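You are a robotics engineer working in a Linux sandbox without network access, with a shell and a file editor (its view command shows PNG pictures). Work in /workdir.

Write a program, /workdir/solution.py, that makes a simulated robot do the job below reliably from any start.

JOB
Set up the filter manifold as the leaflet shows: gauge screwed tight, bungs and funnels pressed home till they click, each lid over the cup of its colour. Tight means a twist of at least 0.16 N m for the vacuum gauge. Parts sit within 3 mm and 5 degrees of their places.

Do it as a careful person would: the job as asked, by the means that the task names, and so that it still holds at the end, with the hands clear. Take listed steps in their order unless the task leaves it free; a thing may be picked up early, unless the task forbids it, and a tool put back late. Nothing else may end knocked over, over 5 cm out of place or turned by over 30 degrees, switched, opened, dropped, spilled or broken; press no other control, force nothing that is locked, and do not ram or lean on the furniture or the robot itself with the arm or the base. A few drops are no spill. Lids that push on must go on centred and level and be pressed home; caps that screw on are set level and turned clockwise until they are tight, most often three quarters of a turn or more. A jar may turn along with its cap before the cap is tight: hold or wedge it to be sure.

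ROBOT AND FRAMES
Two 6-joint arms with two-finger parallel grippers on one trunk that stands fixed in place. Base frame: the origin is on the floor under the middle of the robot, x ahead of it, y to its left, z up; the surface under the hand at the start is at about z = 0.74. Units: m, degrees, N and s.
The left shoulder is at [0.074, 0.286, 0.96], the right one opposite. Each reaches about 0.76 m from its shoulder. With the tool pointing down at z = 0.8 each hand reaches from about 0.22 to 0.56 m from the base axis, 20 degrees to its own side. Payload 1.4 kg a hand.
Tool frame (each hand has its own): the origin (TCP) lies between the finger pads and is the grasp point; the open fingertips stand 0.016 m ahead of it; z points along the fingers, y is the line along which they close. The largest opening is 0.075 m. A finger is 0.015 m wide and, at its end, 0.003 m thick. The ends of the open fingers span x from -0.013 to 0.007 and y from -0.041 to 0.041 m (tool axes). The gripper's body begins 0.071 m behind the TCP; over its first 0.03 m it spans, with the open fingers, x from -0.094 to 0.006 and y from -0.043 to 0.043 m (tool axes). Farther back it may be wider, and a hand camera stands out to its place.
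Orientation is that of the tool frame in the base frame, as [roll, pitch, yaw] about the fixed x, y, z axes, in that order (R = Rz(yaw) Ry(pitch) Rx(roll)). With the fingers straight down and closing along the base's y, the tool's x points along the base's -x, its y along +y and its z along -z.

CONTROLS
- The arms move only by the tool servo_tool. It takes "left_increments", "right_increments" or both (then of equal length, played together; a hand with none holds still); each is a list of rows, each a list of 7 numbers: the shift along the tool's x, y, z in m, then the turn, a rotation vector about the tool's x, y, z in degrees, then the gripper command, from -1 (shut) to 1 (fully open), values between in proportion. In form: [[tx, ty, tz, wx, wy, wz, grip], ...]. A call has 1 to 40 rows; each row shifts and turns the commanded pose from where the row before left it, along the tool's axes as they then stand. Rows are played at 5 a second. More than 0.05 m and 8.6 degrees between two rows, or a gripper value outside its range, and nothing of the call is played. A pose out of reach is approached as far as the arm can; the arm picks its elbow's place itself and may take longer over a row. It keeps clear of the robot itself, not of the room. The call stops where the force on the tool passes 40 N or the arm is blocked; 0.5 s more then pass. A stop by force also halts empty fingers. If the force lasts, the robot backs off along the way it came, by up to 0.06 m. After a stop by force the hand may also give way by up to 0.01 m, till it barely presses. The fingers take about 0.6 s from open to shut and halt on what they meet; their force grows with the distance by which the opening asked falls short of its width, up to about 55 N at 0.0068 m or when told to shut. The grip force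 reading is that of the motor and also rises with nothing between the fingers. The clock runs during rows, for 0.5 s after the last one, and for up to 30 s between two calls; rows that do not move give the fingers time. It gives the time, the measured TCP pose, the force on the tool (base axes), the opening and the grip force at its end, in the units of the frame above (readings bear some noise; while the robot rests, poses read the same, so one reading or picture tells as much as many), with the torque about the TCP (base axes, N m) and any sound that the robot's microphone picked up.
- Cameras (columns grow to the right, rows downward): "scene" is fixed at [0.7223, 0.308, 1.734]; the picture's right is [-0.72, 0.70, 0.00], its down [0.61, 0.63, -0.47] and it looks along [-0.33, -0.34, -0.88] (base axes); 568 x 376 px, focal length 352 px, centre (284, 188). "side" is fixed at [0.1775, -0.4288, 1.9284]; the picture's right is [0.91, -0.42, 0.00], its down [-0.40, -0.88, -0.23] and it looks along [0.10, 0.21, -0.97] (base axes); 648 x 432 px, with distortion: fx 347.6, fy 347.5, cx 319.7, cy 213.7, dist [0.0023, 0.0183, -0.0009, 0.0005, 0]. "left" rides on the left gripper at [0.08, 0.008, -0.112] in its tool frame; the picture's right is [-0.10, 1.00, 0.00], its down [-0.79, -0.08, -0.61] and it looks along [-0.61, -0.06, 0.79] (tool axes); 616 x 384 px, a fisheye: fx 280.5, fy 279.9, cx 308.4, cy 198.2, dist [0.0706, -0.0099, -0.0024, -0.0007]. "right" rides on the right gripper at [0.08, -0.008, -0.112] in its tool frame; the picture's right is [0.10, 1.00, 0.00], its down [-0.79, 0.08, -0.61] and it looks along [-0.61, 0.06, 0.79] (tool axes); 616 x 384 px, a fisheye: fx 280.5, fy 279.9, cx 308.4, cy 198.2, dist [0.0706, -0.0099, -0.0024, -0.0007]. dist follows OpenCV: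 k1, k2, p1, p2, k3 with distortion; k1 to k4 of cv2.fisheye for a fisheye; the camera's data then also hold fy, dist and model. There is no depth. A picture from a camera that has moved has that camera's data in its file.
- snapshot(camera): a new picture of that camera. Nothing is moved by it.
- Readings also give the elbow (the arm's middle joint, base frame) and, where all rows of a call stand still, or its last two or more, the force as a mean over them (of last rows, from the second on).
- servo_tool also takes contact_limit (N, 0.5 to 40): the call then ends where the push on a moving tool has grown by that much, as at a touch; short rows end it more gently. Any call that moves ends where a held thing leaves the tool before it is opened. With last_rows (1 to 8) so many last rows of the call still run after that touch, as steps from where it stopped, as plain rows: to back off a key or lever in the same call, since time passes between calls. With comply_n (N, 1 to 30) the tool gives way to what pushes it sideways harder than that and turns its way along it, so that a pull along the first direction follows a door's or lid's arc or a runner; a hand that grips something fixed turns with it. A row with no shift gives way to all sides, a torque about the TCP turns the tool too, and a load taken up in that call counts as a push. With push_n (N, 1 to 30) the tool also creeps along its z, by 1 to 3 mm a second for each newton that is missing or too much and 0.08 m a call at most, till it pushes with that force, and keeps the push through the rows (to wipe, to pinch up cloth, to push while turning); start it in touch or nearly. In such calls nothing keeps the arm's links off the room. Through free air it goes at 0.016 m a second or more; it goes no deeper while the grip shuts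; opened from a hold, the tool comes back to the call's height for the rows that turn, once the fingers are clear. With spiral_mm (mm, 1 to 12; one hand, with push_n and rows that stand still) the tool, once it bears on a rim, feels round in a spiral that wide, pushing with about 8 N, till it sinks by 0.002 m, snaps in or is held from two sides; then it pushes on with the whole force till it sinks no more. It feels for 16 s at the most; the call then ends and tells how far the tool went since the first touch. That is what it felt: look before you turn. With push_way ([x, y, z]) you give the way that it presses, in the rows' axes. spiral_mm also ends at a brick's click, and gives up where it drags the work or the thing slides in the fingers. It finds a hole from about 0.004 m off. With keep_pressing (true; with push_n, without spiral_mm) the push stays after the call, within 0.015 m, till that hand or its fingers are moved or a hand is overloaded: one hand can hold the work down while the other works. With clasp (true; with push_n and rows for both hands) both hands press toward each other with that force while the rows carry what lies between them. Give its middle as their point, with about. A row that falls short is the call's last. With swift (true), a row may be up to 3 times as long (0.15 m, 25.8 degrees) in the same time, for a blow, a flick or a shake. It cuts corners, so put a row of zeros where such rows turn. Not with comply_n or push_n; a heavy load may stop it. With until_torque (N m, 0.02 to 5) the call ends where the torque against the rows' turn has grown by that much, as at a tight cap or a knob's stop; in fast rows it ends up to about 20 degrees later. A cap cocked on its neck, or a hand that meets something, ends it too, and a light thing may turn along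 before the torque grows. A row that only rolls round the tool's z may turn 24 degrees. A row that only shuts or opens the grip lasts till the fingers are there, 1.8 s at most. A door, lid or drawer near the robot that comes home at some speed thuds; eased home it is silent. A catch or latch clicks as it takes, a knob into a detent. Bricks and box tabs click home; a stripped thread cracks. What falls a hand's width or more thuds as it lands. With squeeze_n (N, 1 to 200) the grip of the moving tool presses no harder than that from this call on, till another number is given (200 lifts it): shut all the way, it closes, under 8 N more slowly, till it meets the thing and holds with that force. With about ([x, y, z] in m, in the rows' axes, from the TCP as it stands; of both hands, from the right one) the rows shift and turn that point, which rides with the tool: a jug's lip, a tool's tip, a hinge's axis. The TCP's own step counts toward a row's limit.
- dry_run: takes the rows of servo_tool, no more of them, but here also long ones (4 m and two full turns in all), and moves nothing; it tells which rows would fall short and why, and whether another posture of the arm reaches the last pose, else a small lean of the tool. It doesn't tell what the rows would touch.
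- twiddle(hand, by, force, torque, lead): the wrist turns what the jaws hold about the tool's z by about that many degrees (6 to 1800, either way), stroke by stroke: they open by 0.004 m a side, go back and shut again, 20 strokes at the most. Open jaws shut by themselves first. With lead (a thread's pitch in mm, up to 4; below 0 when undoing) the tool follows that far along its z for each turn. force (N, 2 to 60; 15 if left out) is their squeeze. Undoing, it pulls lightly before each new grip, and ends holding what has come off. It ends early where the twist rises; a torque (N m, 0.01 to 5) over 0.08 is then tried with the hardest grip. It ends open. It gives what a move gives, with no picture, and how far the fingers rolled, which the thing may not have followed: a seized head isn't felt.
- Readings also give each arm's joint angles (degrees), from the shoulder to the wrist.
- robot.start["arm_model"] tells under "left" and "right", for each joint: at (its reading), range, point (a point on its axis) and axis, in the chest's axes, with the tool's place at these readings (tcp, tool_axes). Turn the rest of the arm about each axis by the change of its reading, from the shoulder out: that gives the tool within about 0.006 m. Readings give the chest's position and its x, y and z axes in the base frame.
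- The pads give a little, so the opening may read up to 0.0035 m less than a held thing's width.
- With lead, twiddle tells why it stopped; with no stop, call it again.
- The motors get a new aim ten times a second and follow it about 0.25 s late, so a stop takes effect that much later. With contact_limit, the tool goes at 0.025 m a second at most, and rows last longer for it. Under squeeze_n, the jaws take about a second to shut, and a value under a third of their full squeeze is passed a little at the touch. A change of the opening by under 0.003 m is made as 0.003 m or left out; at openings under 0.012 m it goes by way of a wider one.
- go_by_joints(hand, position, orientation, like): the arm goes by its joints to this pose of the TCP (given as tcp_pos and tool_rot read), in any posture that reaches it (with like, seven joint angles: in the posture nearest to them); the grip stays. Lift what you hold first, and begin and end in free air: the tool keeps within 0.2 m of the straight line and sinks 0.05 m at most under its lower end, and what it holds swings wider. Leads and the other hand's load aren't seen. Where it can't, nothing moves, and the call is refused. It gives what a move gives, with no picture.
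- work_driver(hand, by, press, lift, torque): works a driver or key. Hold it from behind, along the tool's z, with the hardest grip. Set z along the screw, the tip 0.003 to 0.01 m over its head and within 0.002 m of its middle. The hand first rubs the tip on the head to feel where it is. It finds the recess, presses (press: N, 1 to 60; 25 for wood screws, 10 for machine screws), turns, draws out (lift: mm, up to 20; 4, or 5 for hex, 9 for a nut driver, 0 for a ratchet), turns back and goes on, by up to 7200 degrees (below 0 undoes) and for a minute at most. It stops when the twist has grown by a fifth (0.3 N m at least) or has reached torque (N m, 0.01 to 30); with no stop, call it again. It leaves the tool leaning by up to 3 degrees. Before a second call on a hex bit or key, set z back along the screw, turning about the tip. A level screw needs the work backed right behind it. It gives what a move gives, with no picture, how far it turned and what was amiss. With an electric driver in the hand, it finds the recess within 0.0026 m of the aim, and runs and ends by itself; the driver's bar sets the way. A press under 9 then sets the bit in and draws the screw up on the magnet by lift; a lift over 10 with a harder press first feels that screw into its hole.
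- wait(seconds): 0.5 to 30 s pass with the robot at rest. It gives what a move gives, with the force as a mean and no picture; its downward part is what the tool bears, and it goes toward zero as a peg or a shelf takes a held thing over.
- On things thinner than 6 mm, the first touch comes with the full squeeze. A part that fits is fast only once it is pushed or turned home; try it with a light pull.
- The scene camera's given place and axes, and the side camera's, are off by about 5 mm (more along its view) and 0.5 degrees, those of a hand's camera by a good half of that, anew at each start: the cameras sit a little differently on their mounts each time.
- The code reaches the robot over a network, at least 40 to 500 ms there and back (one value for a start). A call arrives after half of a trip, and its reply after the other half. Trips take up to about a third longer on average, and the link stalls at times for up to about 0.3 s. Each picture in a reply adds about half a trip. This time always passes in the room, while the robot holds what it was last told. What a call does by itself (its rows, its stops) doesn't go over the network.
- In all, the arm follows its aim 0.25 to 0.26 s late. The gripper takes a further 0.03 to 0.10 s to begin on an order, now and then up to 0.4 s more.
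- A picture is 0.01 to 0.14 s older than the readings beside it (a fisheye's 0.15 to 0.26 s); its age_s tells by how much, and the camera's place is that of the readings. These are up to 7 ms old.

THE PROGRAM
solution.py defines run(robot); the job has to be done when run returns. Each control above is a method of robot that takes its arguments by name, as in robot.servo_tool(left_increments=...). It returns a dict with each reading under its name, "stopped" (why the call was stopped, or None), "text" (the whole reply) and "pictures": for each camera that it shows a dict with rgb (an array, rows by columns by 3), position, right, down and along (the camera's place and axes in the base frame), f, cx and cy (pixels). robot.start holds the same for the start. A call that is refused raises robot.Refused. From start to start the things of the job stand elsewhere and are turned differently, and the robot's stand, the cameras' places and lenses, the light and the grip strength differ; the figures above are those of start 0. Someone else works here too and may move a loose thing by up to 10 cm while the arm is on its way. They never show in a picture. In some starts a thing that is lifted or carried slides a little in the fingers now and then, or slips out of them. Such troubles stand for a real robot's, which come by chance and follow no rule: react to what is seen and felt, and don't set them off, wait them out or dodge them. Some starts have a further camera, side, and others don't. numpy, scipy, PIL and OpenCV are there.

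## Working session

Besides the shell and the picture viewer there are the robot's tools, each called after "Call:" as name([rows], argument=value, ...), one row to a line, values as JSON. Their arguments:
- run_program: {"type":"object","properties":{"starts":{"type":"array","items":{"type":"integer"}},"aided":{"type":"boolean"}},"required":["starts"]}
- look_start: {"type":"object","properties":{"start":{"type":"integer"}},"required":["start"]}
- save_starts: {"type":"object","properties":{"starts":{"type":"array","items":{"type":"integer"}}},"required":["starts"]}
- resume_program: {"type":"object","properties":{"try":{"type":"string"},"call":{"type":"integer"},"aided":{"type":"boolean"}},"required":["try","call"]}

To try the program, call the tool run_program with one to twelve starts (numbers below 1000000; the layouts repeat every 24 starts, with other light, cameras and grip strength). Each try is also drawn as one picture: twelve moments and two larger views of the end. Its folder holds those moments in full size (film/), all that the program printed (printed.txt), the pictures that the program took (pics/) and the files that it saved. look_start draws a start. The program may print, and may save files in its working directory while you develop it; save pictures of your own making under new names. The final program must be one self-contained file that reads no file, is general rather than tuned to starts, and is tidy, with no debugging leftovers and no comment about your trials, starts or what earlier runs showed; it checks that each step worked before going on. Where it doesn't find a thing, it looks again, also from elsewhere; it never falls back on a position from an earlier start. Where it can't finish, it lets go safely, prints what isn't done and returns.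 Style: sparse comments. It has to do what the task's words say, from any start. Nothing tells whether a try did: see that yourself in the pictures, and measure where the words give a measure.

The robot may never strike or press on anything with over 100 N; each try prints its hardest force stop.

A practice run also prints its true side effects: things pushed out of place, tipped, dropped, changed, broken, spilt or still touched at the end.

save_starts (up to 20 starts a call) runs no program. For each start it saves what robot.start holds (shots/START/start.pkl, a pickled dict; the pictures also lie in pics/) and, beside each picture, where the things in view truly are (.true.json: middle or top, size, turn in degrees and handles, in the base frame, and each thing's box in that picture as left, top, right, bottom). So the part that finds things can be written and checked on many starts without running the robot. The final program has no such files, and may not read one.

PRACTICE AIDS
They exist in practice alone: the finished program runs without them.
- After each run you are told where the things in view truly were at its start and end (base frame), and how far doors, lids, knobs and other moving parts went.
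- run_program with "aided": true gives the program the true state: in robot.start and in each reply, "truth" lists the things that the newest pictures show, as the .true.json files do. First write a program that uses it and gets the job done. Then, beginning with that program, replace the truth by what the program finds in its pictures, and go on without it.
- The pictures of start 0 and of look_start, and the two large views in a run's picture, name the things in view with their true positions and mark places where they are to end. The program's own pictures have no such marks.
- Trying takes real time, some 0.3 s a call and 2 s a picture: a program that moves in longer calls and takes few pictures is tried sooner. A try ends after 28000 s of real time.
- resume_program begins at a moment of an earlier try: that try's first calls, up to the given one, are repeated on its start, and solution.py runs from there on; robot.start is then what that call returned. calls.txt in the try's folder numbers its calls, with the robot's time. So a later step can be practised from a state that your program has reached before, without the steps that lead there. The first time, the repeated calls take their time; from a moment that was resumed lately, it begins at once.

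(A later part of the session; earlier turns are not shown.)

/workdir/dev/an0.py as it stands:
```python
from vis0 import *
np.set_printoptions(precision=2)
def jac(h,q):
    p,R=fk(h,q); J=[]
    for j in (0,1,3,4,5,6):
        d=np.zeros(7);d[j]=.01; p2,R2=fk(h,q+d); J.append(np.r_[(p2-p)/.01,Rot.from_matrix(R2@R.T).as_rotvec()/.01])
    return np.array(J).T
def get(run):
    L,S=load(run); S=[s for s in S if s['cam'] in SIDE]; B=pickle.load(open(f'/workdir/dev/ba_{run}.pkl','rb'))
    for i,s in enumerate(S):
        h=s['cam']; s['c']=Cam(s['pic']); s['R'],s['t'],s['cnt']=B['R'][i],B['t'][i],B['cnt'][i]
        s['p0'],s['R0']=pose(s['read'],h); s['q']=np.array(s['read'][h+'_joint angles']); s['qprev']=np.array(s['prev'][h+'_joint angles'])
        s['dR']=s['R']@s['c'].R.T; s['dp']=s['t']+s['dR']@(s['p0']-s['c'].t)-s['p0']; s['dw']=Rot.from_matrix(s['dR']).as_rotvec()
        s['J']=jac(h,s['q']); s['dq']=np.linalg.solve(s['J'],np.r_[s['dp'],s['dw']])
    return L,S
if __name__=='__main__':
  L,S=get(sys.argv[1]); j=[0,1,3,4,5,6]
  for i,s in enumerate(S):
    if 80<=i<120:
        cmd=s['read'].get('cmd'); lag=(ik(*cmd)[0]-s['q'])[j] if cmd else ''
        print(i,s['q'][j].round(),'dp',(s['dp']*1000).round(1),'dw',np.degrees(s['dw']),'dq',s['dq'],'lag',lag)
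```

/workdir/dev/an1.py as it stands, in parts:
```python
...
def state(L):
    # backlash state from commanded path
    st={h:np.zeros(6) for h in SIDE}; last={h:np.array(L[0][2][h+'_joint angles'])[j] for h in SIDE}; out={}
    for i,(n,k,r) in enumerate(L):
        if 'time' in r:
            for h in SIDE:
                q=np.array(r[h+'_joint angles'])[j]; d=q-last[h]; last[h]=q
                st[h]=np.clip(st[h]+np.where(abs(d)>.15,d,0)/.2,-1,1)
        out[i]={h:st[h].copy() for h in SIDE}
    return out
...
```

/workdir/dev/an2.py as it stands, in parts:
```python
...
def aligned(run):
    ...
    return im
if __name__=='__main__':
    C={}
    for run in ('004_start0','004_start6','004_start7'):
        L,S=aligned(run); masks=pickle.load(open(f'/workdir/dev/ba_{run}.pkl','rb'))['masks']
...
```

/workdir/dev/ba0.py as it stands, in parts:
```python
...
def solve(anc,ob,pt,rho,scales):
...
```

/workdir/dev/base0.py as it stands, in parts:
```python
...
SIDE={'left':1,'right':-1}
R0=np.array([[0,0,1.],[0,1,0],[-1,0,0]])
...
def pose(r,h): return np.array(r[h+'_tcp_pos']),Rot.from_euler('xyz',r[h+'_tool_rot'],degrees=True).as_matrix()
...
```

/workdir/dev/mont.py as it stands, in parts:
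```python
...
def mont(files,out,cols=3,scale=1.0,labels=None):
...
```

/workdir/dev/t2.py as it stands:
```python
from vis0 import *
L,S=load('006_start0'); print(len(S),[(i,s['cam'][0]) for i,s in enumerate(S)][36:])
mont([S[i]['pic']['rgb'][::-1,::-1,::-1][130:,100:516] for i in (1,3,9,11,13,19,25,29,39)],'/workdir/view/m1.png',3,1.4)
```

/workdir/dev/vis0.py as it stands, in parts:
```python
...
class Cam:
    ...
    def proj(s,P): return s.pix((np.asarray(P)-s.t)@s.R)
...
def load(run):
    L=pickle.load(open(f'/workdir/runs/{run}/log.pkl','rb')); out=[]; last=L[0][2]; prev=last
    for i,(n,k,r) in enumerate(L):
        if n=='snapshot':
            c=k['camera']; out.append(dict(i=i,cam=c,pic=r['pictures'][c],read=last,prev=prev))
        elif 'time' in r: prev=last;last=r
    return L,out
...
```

View /workdir/view/m1.png

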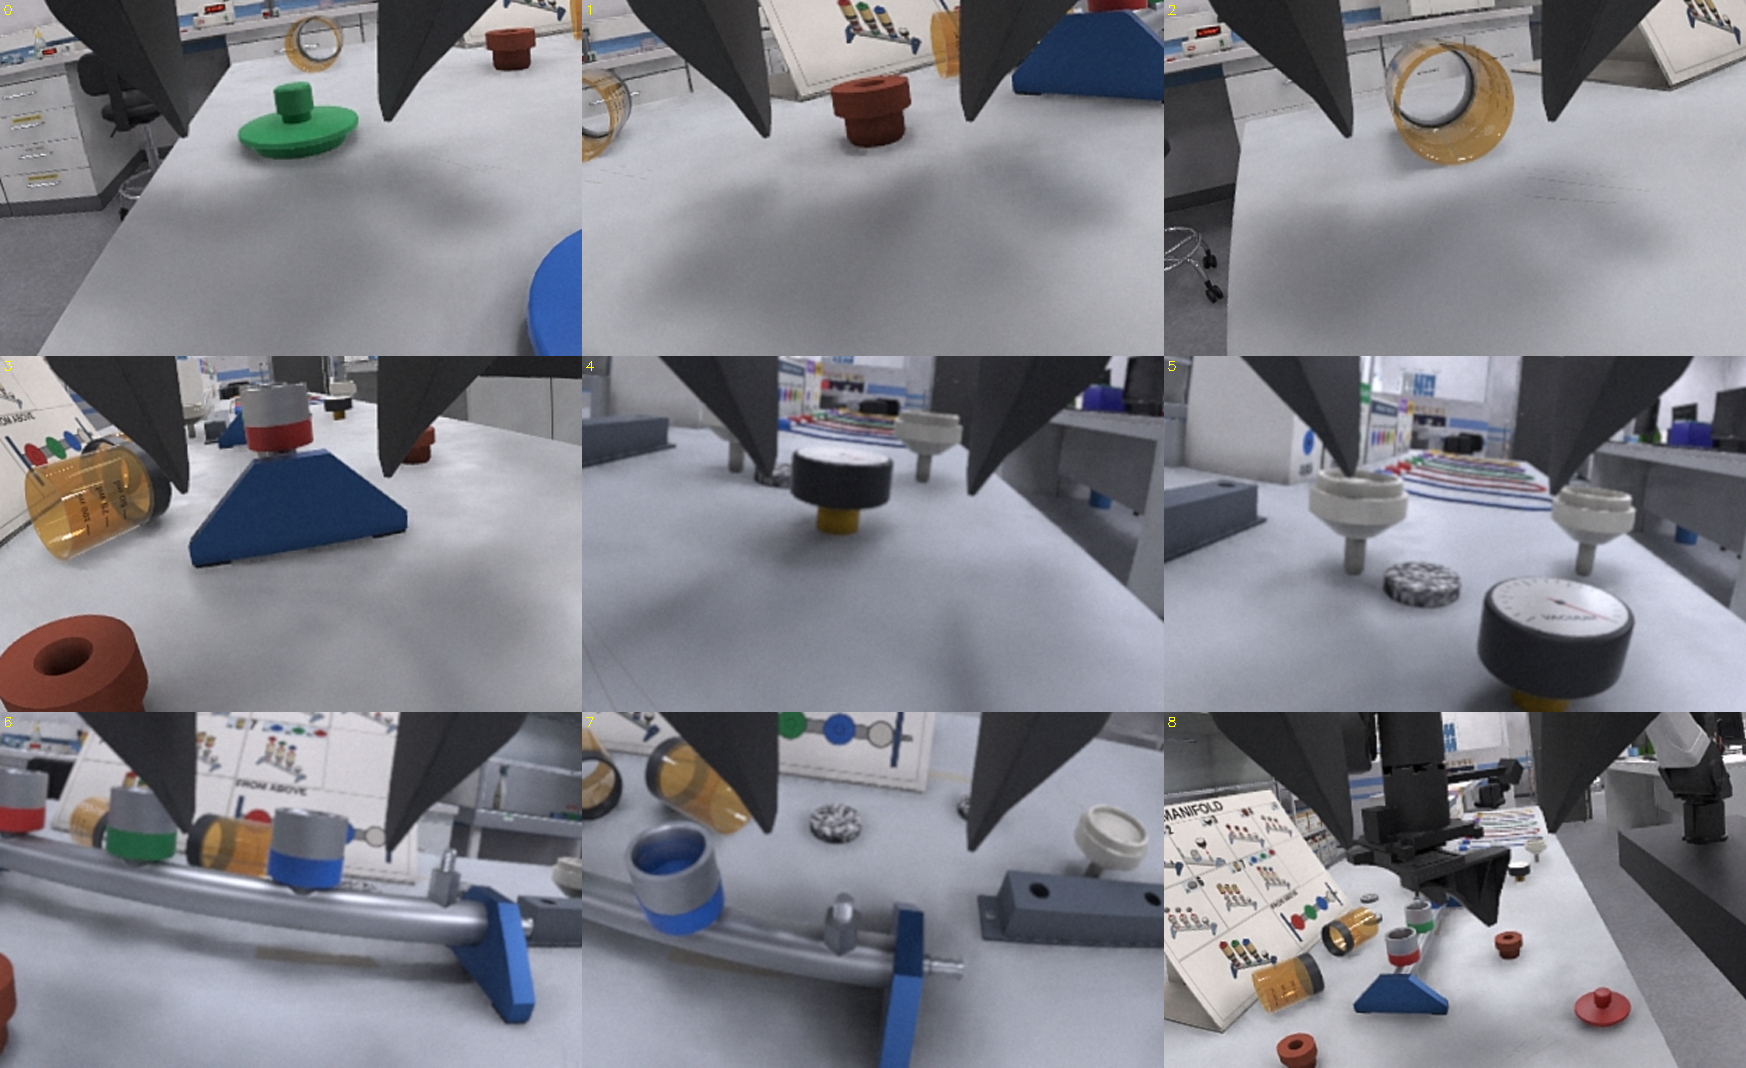

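```bash
cd /workdir && cat > dev/cal0.py <<'E'
from an2 import *
def model(run):
    L,S=aligned(run); X={}
    def basis(h,q,p0,R0,t):
        Mo=np.zeros((6,6)); Mo[:3,:3]=R0*.001; Mo[3:,3:]=R0*.003; J=jac(h,q)
        return np.concatenate([J,Mo,J[:,3:4]*(J[2,3]*57.3/.24)],1)
    for h in SIDE:
        A=[];b=[]
        for s in S:
            if s['cam']!=h: continue
            c0=Cam(s['pic']); dR=s['c'].R@c0.R.T
            A.append(basis(h,s['q'],s['p0'],s['R0'],c0.t)); b.append(np.r_[s['c'].t+dR@(s['p0']-c0.t)-s['p0'],Rot.from_matrix(dR).as_rotvec()])
        w=np.array([1000]*3+[300]*3); A=np.concatenate([a*w[:,None] for a in A]); b=np.concatenate([x*w for x in b])
        X[h]=np.linalg.solve(A.T@A+np.eye(13)*.2,A.T@b)
    def true(read,h):
        p,R=pose(read,h); d=basis(h,np.array(read[h+'_joint angles']),p,R,None)@X[h]; dR=Rot.from_rotvec(d[3:]).as_matrix()
        return p+d[:3],dR@R,dR,p
    def cam(s):
        c=Cam(s['pic']); p,R,dR,p0=true(s['read'],s['cam']); c.R=dR@c.R; c.t=p+dR@(c.t-p0); return c
    return true,cam
if __name__=='__main__':
    true,cam=model('004_start0'); L,S=load('006_start0'); ims=[]
    for i in (36,41,43,48,54,59):
        s=S[i]; c=cam(s); o='left' if s['cam']=='right' else 'right'; p,R,_,_=true(s['read'],o)
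        e=R.T@(c.t-p); k=0 if abs(e[1])>abs(e[0]) else 1
        a=np.arange(-.13,.13,.0005); z=np.arange(-.2,.03,.0005)
        G=p+a[None,:,None]*R[:,k]+z[:,None,None]*R[:,2]+(-.03*R[:,0] if k else 0)
        im=cv2.remap(s['pic']['rgb'],c.proj(G).astype(np.float32),None,cv2.INTER_CUBIC); im=(255*(im/255)**.55).astype(np.uint8)[...,::-1].copy()
        for u in range(-12,13,2):
            for w in range(-20,3,2): cv2.circle(im,((u+13)*20,(w+20)*20),1 if (u%10 or w%10) else 3,(0,0,255),-1)
        cv2.putText(im,'xy'[k]+str(e.round(2)),(30,14),0,.5,(0,255,255)); ims.append(im)
    mont(ims,'/workdir/view/m1.png',3)
E
python3 dev/cal0.py
```

```text
(no output)
```

View /workdir/view/m1.png

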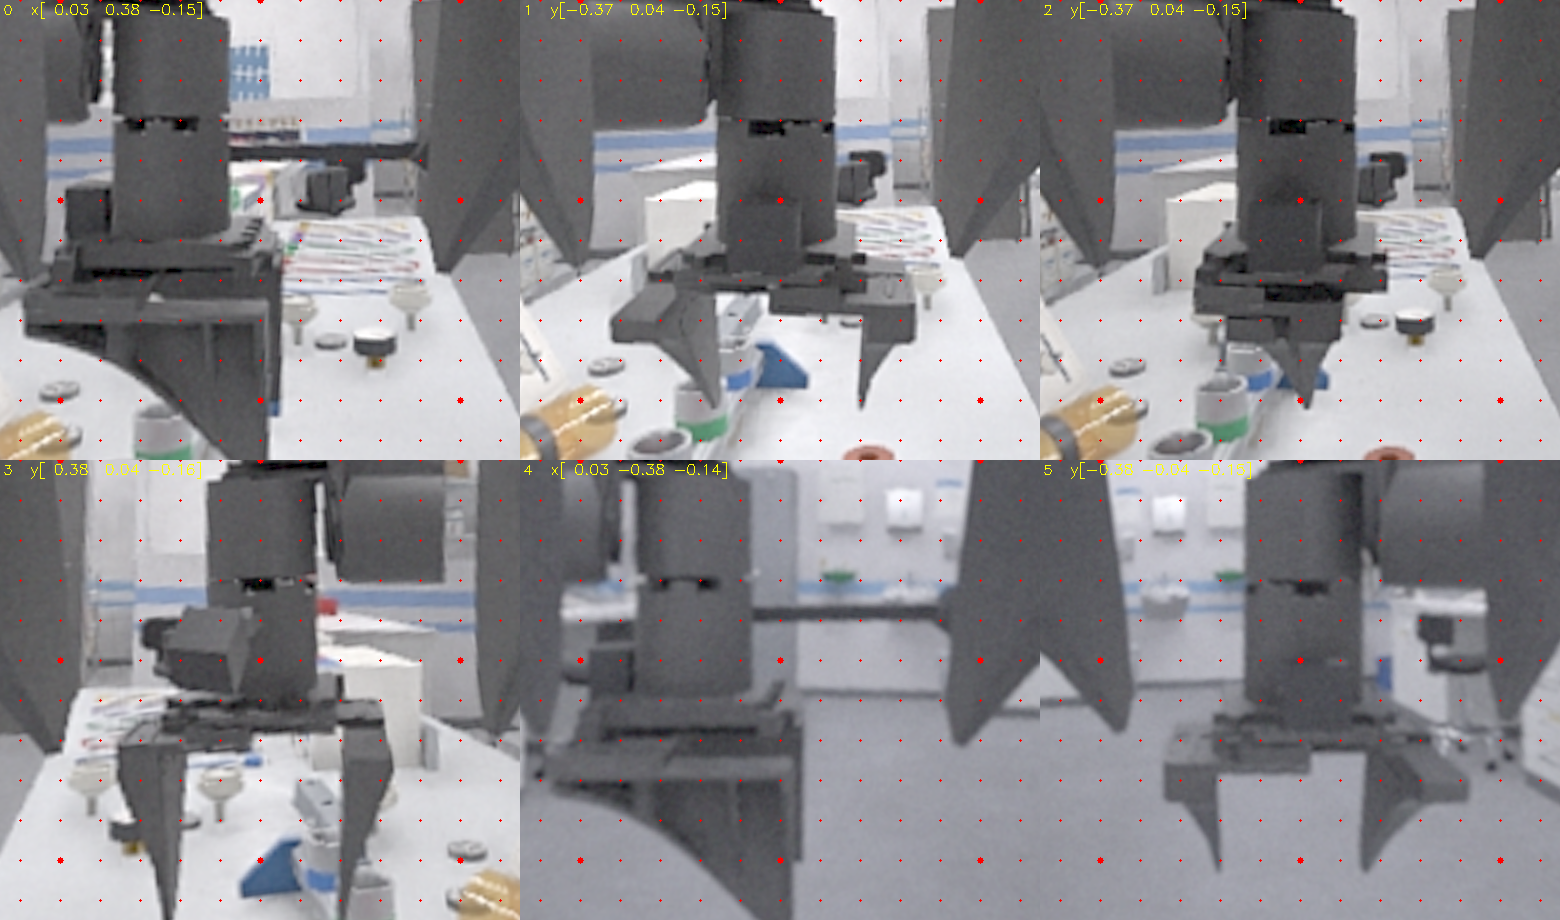

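```bash
cd /workdir && cat > dev/carve.py <<'E'
from cal0 import *
true,cam=model('004_start0'); L,S=load('006_start0')
xs=np.arange(-.12,.13,.002);ys=np.arange(-.09,.0901,.002);zs=np.arange(-.2,.03,.002)
G=np.stack(np.meshgrid(xs,ys,zs,indexing='ij'),-1); votes=np.zeros(G.shape[:3],int)
for i in range(36,54):
    s=S[i]
    if s['read']['right_finger_gap']<.07: continue
    c=cam(s); p,R,_,_=true(s['read'],'right')
    u=c.proj(p+G@R.T).round().astype(int); ok=(u[...,0]>=0)&(u[...,0]<616)&(u[...,1]>=0)&(u[...,1]<384)
    g=cv2.erode(s['pic']['rgb'].max(2),np.ones((2,2)))
    votes+=ok&(g[u[...,1].clip(0,383),u[...,0].clip(0,615)]>85)
V=votes<1
from scipy import ndimage as nd
lab,_=nd.label(V); V=lab==np.bincount(lab[V]).argmax()
for k in range(len(zs)-1,0,-4):
    if not V[:,:,k].any(): continue
    i,j=np.nonzero(V[:,:,k]); out='z %.3f x %.3f %.3f | ymax/ymin at x:'%(zs[k],xs[i.min()],xs[i.max()])
    for x in (-.1,-.08,-.06,-.04,-.02,-.01,0,.04,.07,.08,.09,.10,.11):
        r=V[np.abs(xs-x).argmin(),:,k]
        if r.any(): out+=' %d:%d,%d'%(x*1000,ys[r].min()*1000,ys[r].max()*1000)
    print(out)
ims=[S[i]['pic']['rgb'][::-1,::-1,::-1] for i in (2,8,10)]
mont(ims,'/workdir/view/m1.png',3,.9)
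E
python3 dev/carve.py
```

```text
z 0.012 x -0.008 0.006 | ymax/ymin at x: 0:-41,42
z 0.004 x -0.016 0.006 | ymax/ymin at x: -10:-43,42 0:-43,42
z -0.004 x -0.026 0.008 | ymax/ymin at x: -20:-47,44 -10:-45,46 0:-45,44
z -0.012 x -0.032 0.008 | ymax/ymin at x: -20:-49,48 -10:-49,48 0:-47,46
z -0.020 x -0.044 0.006 | ymax/ymin at x: -40:-45,46 -20:-55,54 -10:-55,54 0:-51,52
z -0.028 x -0.050 0.008 | ymax/ymin at x: -40:-51,52 -20:-53,58 -10:-57,58 0:-53,56
z -0.036 x -0.056 0.008 | ymax/ymin at x: -40:-55,60 -20:-55,60 -10:-57,58 0:-57,58
z -0.044 x -0.072 0.008 | ymax/ymin at x: -60:-57,60 -40:-59,62 -20:-61,62 -10:-63,62 0:-61,58
z -0.052 x -0.096 0.008 | ymax/ymin at x: -80:-61,62 -60:-63,62 -40:-63,62 -20:-65,56 -10:-65,44 0:-61,44
z -0.060 x -0.100 0.008 | ymax/ymin at x: -100:-29,-17 -80:-63,62 -60:-57,54 -40:-61,44 -20:-67,50 -10:-65,42 0:-61,-35
z -0.068 x -0.102 0.010 | ymax/ymin at x: -100:-33,44 -80:-27,40 -60:-23,42 -40:-57,24 -20:-59,12 -10:-57,4 0:-45,-1
z -0.076 x -0.098 0.008 | ymax/ymin at x: -80:-37,44 -60:-25,42 -40:-35,38 -20:-21,22 -10:-47,26 0:-7,26
z -0.084 x -0.096 -0.002 | ymax/ymin at x: -80:-39,42 -60:-35,24 -40:-29,28 -20:-17,26 -10:-39,28
z -0.092 x -0.098 -0.014 | ymax/ymin at x: -80:-19,22 -60:-31,28 -40:-29,28 -20:-15,14
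z -0.100 x -0.096 -0.016 | ymax/ymin at x: -80:-21,22 -60:-25,28 -40:-29,28 -20:-15,14
z -0.108 x -0.094 0.094 | ymax/ymin at x: -80:-15,22 -60:-23,28 -40:-29,28 -20:-15,14 90:-17,-9
z -0.116 x -0.074 0.104 | ymax/ymin at x: -60:-23,24 -40:-29,28 -20:-15,14 40:-41,-35 70:20,24 80:-25,4 90:-19,6 100:-15,-3
z -0.124 x -0.074 0.116 | ymax/ymin at x: -60:-25,24 -40:-29,26 -20:-33,26 -10:-35,26 0:-39,26 40:-41,24 70:-33,24 80:-29,20 90:-23,12 100:-19,2 110:-13,-5
z -0.132 x -0.074 0.116 | ymax/ymin at x: -60:-23,24 -40:-27,26 -20:-23,26 -10:-19,26 0:-21,26 90:-13,8 100:-23,-1 110:-17,-11
z -0.140 x -0.114 -0.016 | ymax/ymin at x: -100:-35,-29 -80:-33,-27 -60:-23,22 -40:-25,26 -20:-15,14
z -0.148 x -0.116 -0.016 | ymax/ymin at x: -100:-35,-21 -80:-33,-17 -60:-23,24 -40:-27,26 -20:-17,12
z -0.156 x -0.116 -0.016 | ymax/ymin at x: -100:-35,-19 -80:-31,-1 -60:-29,24 -40:-25,26 -20:-15,14
z -0.164 x -0.114 -0.016 | ymax/ymin at x: -100:-35,-21 -80:-33,0 -60:-29,24 -40:-27,26 -20:-15,12
z -0.172 x -0.114 -0.016 | ymax/ymin at x: -100:-35,-21 -80:-31,-1 -60:-29,22 -40:-25,26 -20:-15,14
z -0.180 x -0.114 -0.016 | ymax/ymin at x: -100:-35,-21 -80:-33,2 -60:-29,24 -40:-27,26 -20:-15,12
z -0.188 x -0.100 -0.016 | ymax/ymin at x: -100:-35,-33 -80:-31,-1 -60:-29,24 -40:-25,26 -20:-15,12
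z -0.196 x -0.082 -0.024 | ymax/ymin at x: -80:-25,-23 -60:-21,6 -40:-17,16
```

View /workdir/view/m1.png

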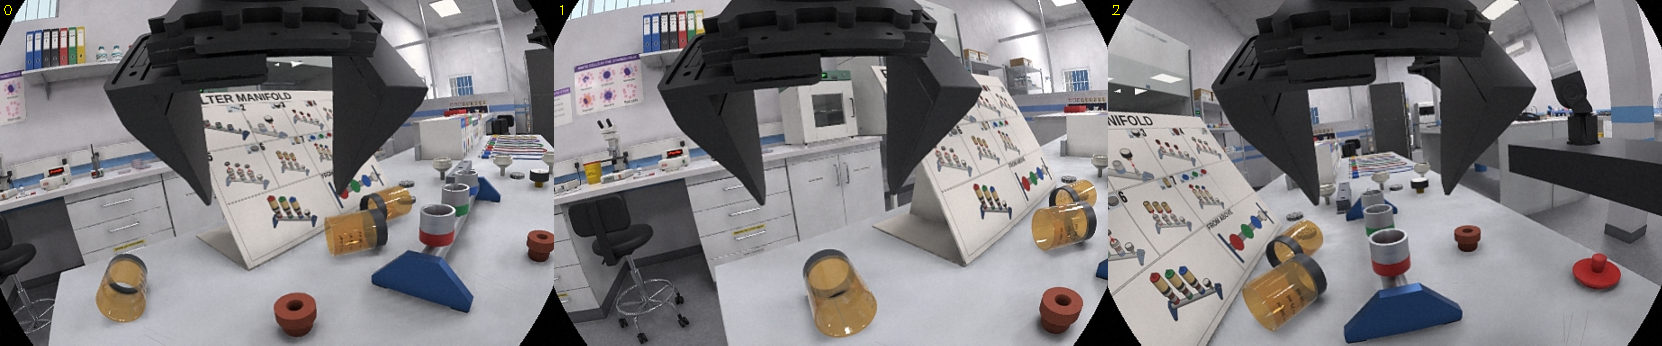

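```bash
cd /workdir && cat > dev/t3.py <<'E'
from cal0 import *
true,cam=model('004_start0'); L,S=load('006_start0')
def ortho(s,o,a,b,ra,rb,res=.00025):
    c=cam(s); A=np.arange(*ra,res);B=np.arange(rb[1],rb[0],-res)
    G=np.array(o)+A[None,:,None]*np.array(a)+B[:,None,None]*np.array(b)
    im=cv2.remap(s['pic']['rgb'],c.proj(G).astype(np.float32),None,cv2.INTER_CUBIC)[...,::-1].copy()
    for u in range(-30,30):
        for w in range(-30,30): cv2.circle(im,(int(round((u*.01-ra[0])/res)),int(round((rb[1]-w*.01)/res))),1 if (u%5 or w%5) else 3,(0,0,255) if u or w else (0,255,255),-1)
    return im
a=ortho(S[27],[.49,-.291,.74],[0,-1,0],[0,0,1],(-.2,.2),(-.01,.09))
b=ortho(S[30],[.49,-.291,.82],[0,-1,0],[1,0,0],(-.2,.2),(-.04,.04))
c=ortho(S[11],[.49,-.291+.1815,.74],[-1,0,0],[0,0,1],(-.2,.2),(-.01,.07))
cv2.imwrite('/workdir/view/m1.png',np.concatenate([a,b,c]))
E
python3 dev/t3.py
```

```text
(no output)
```

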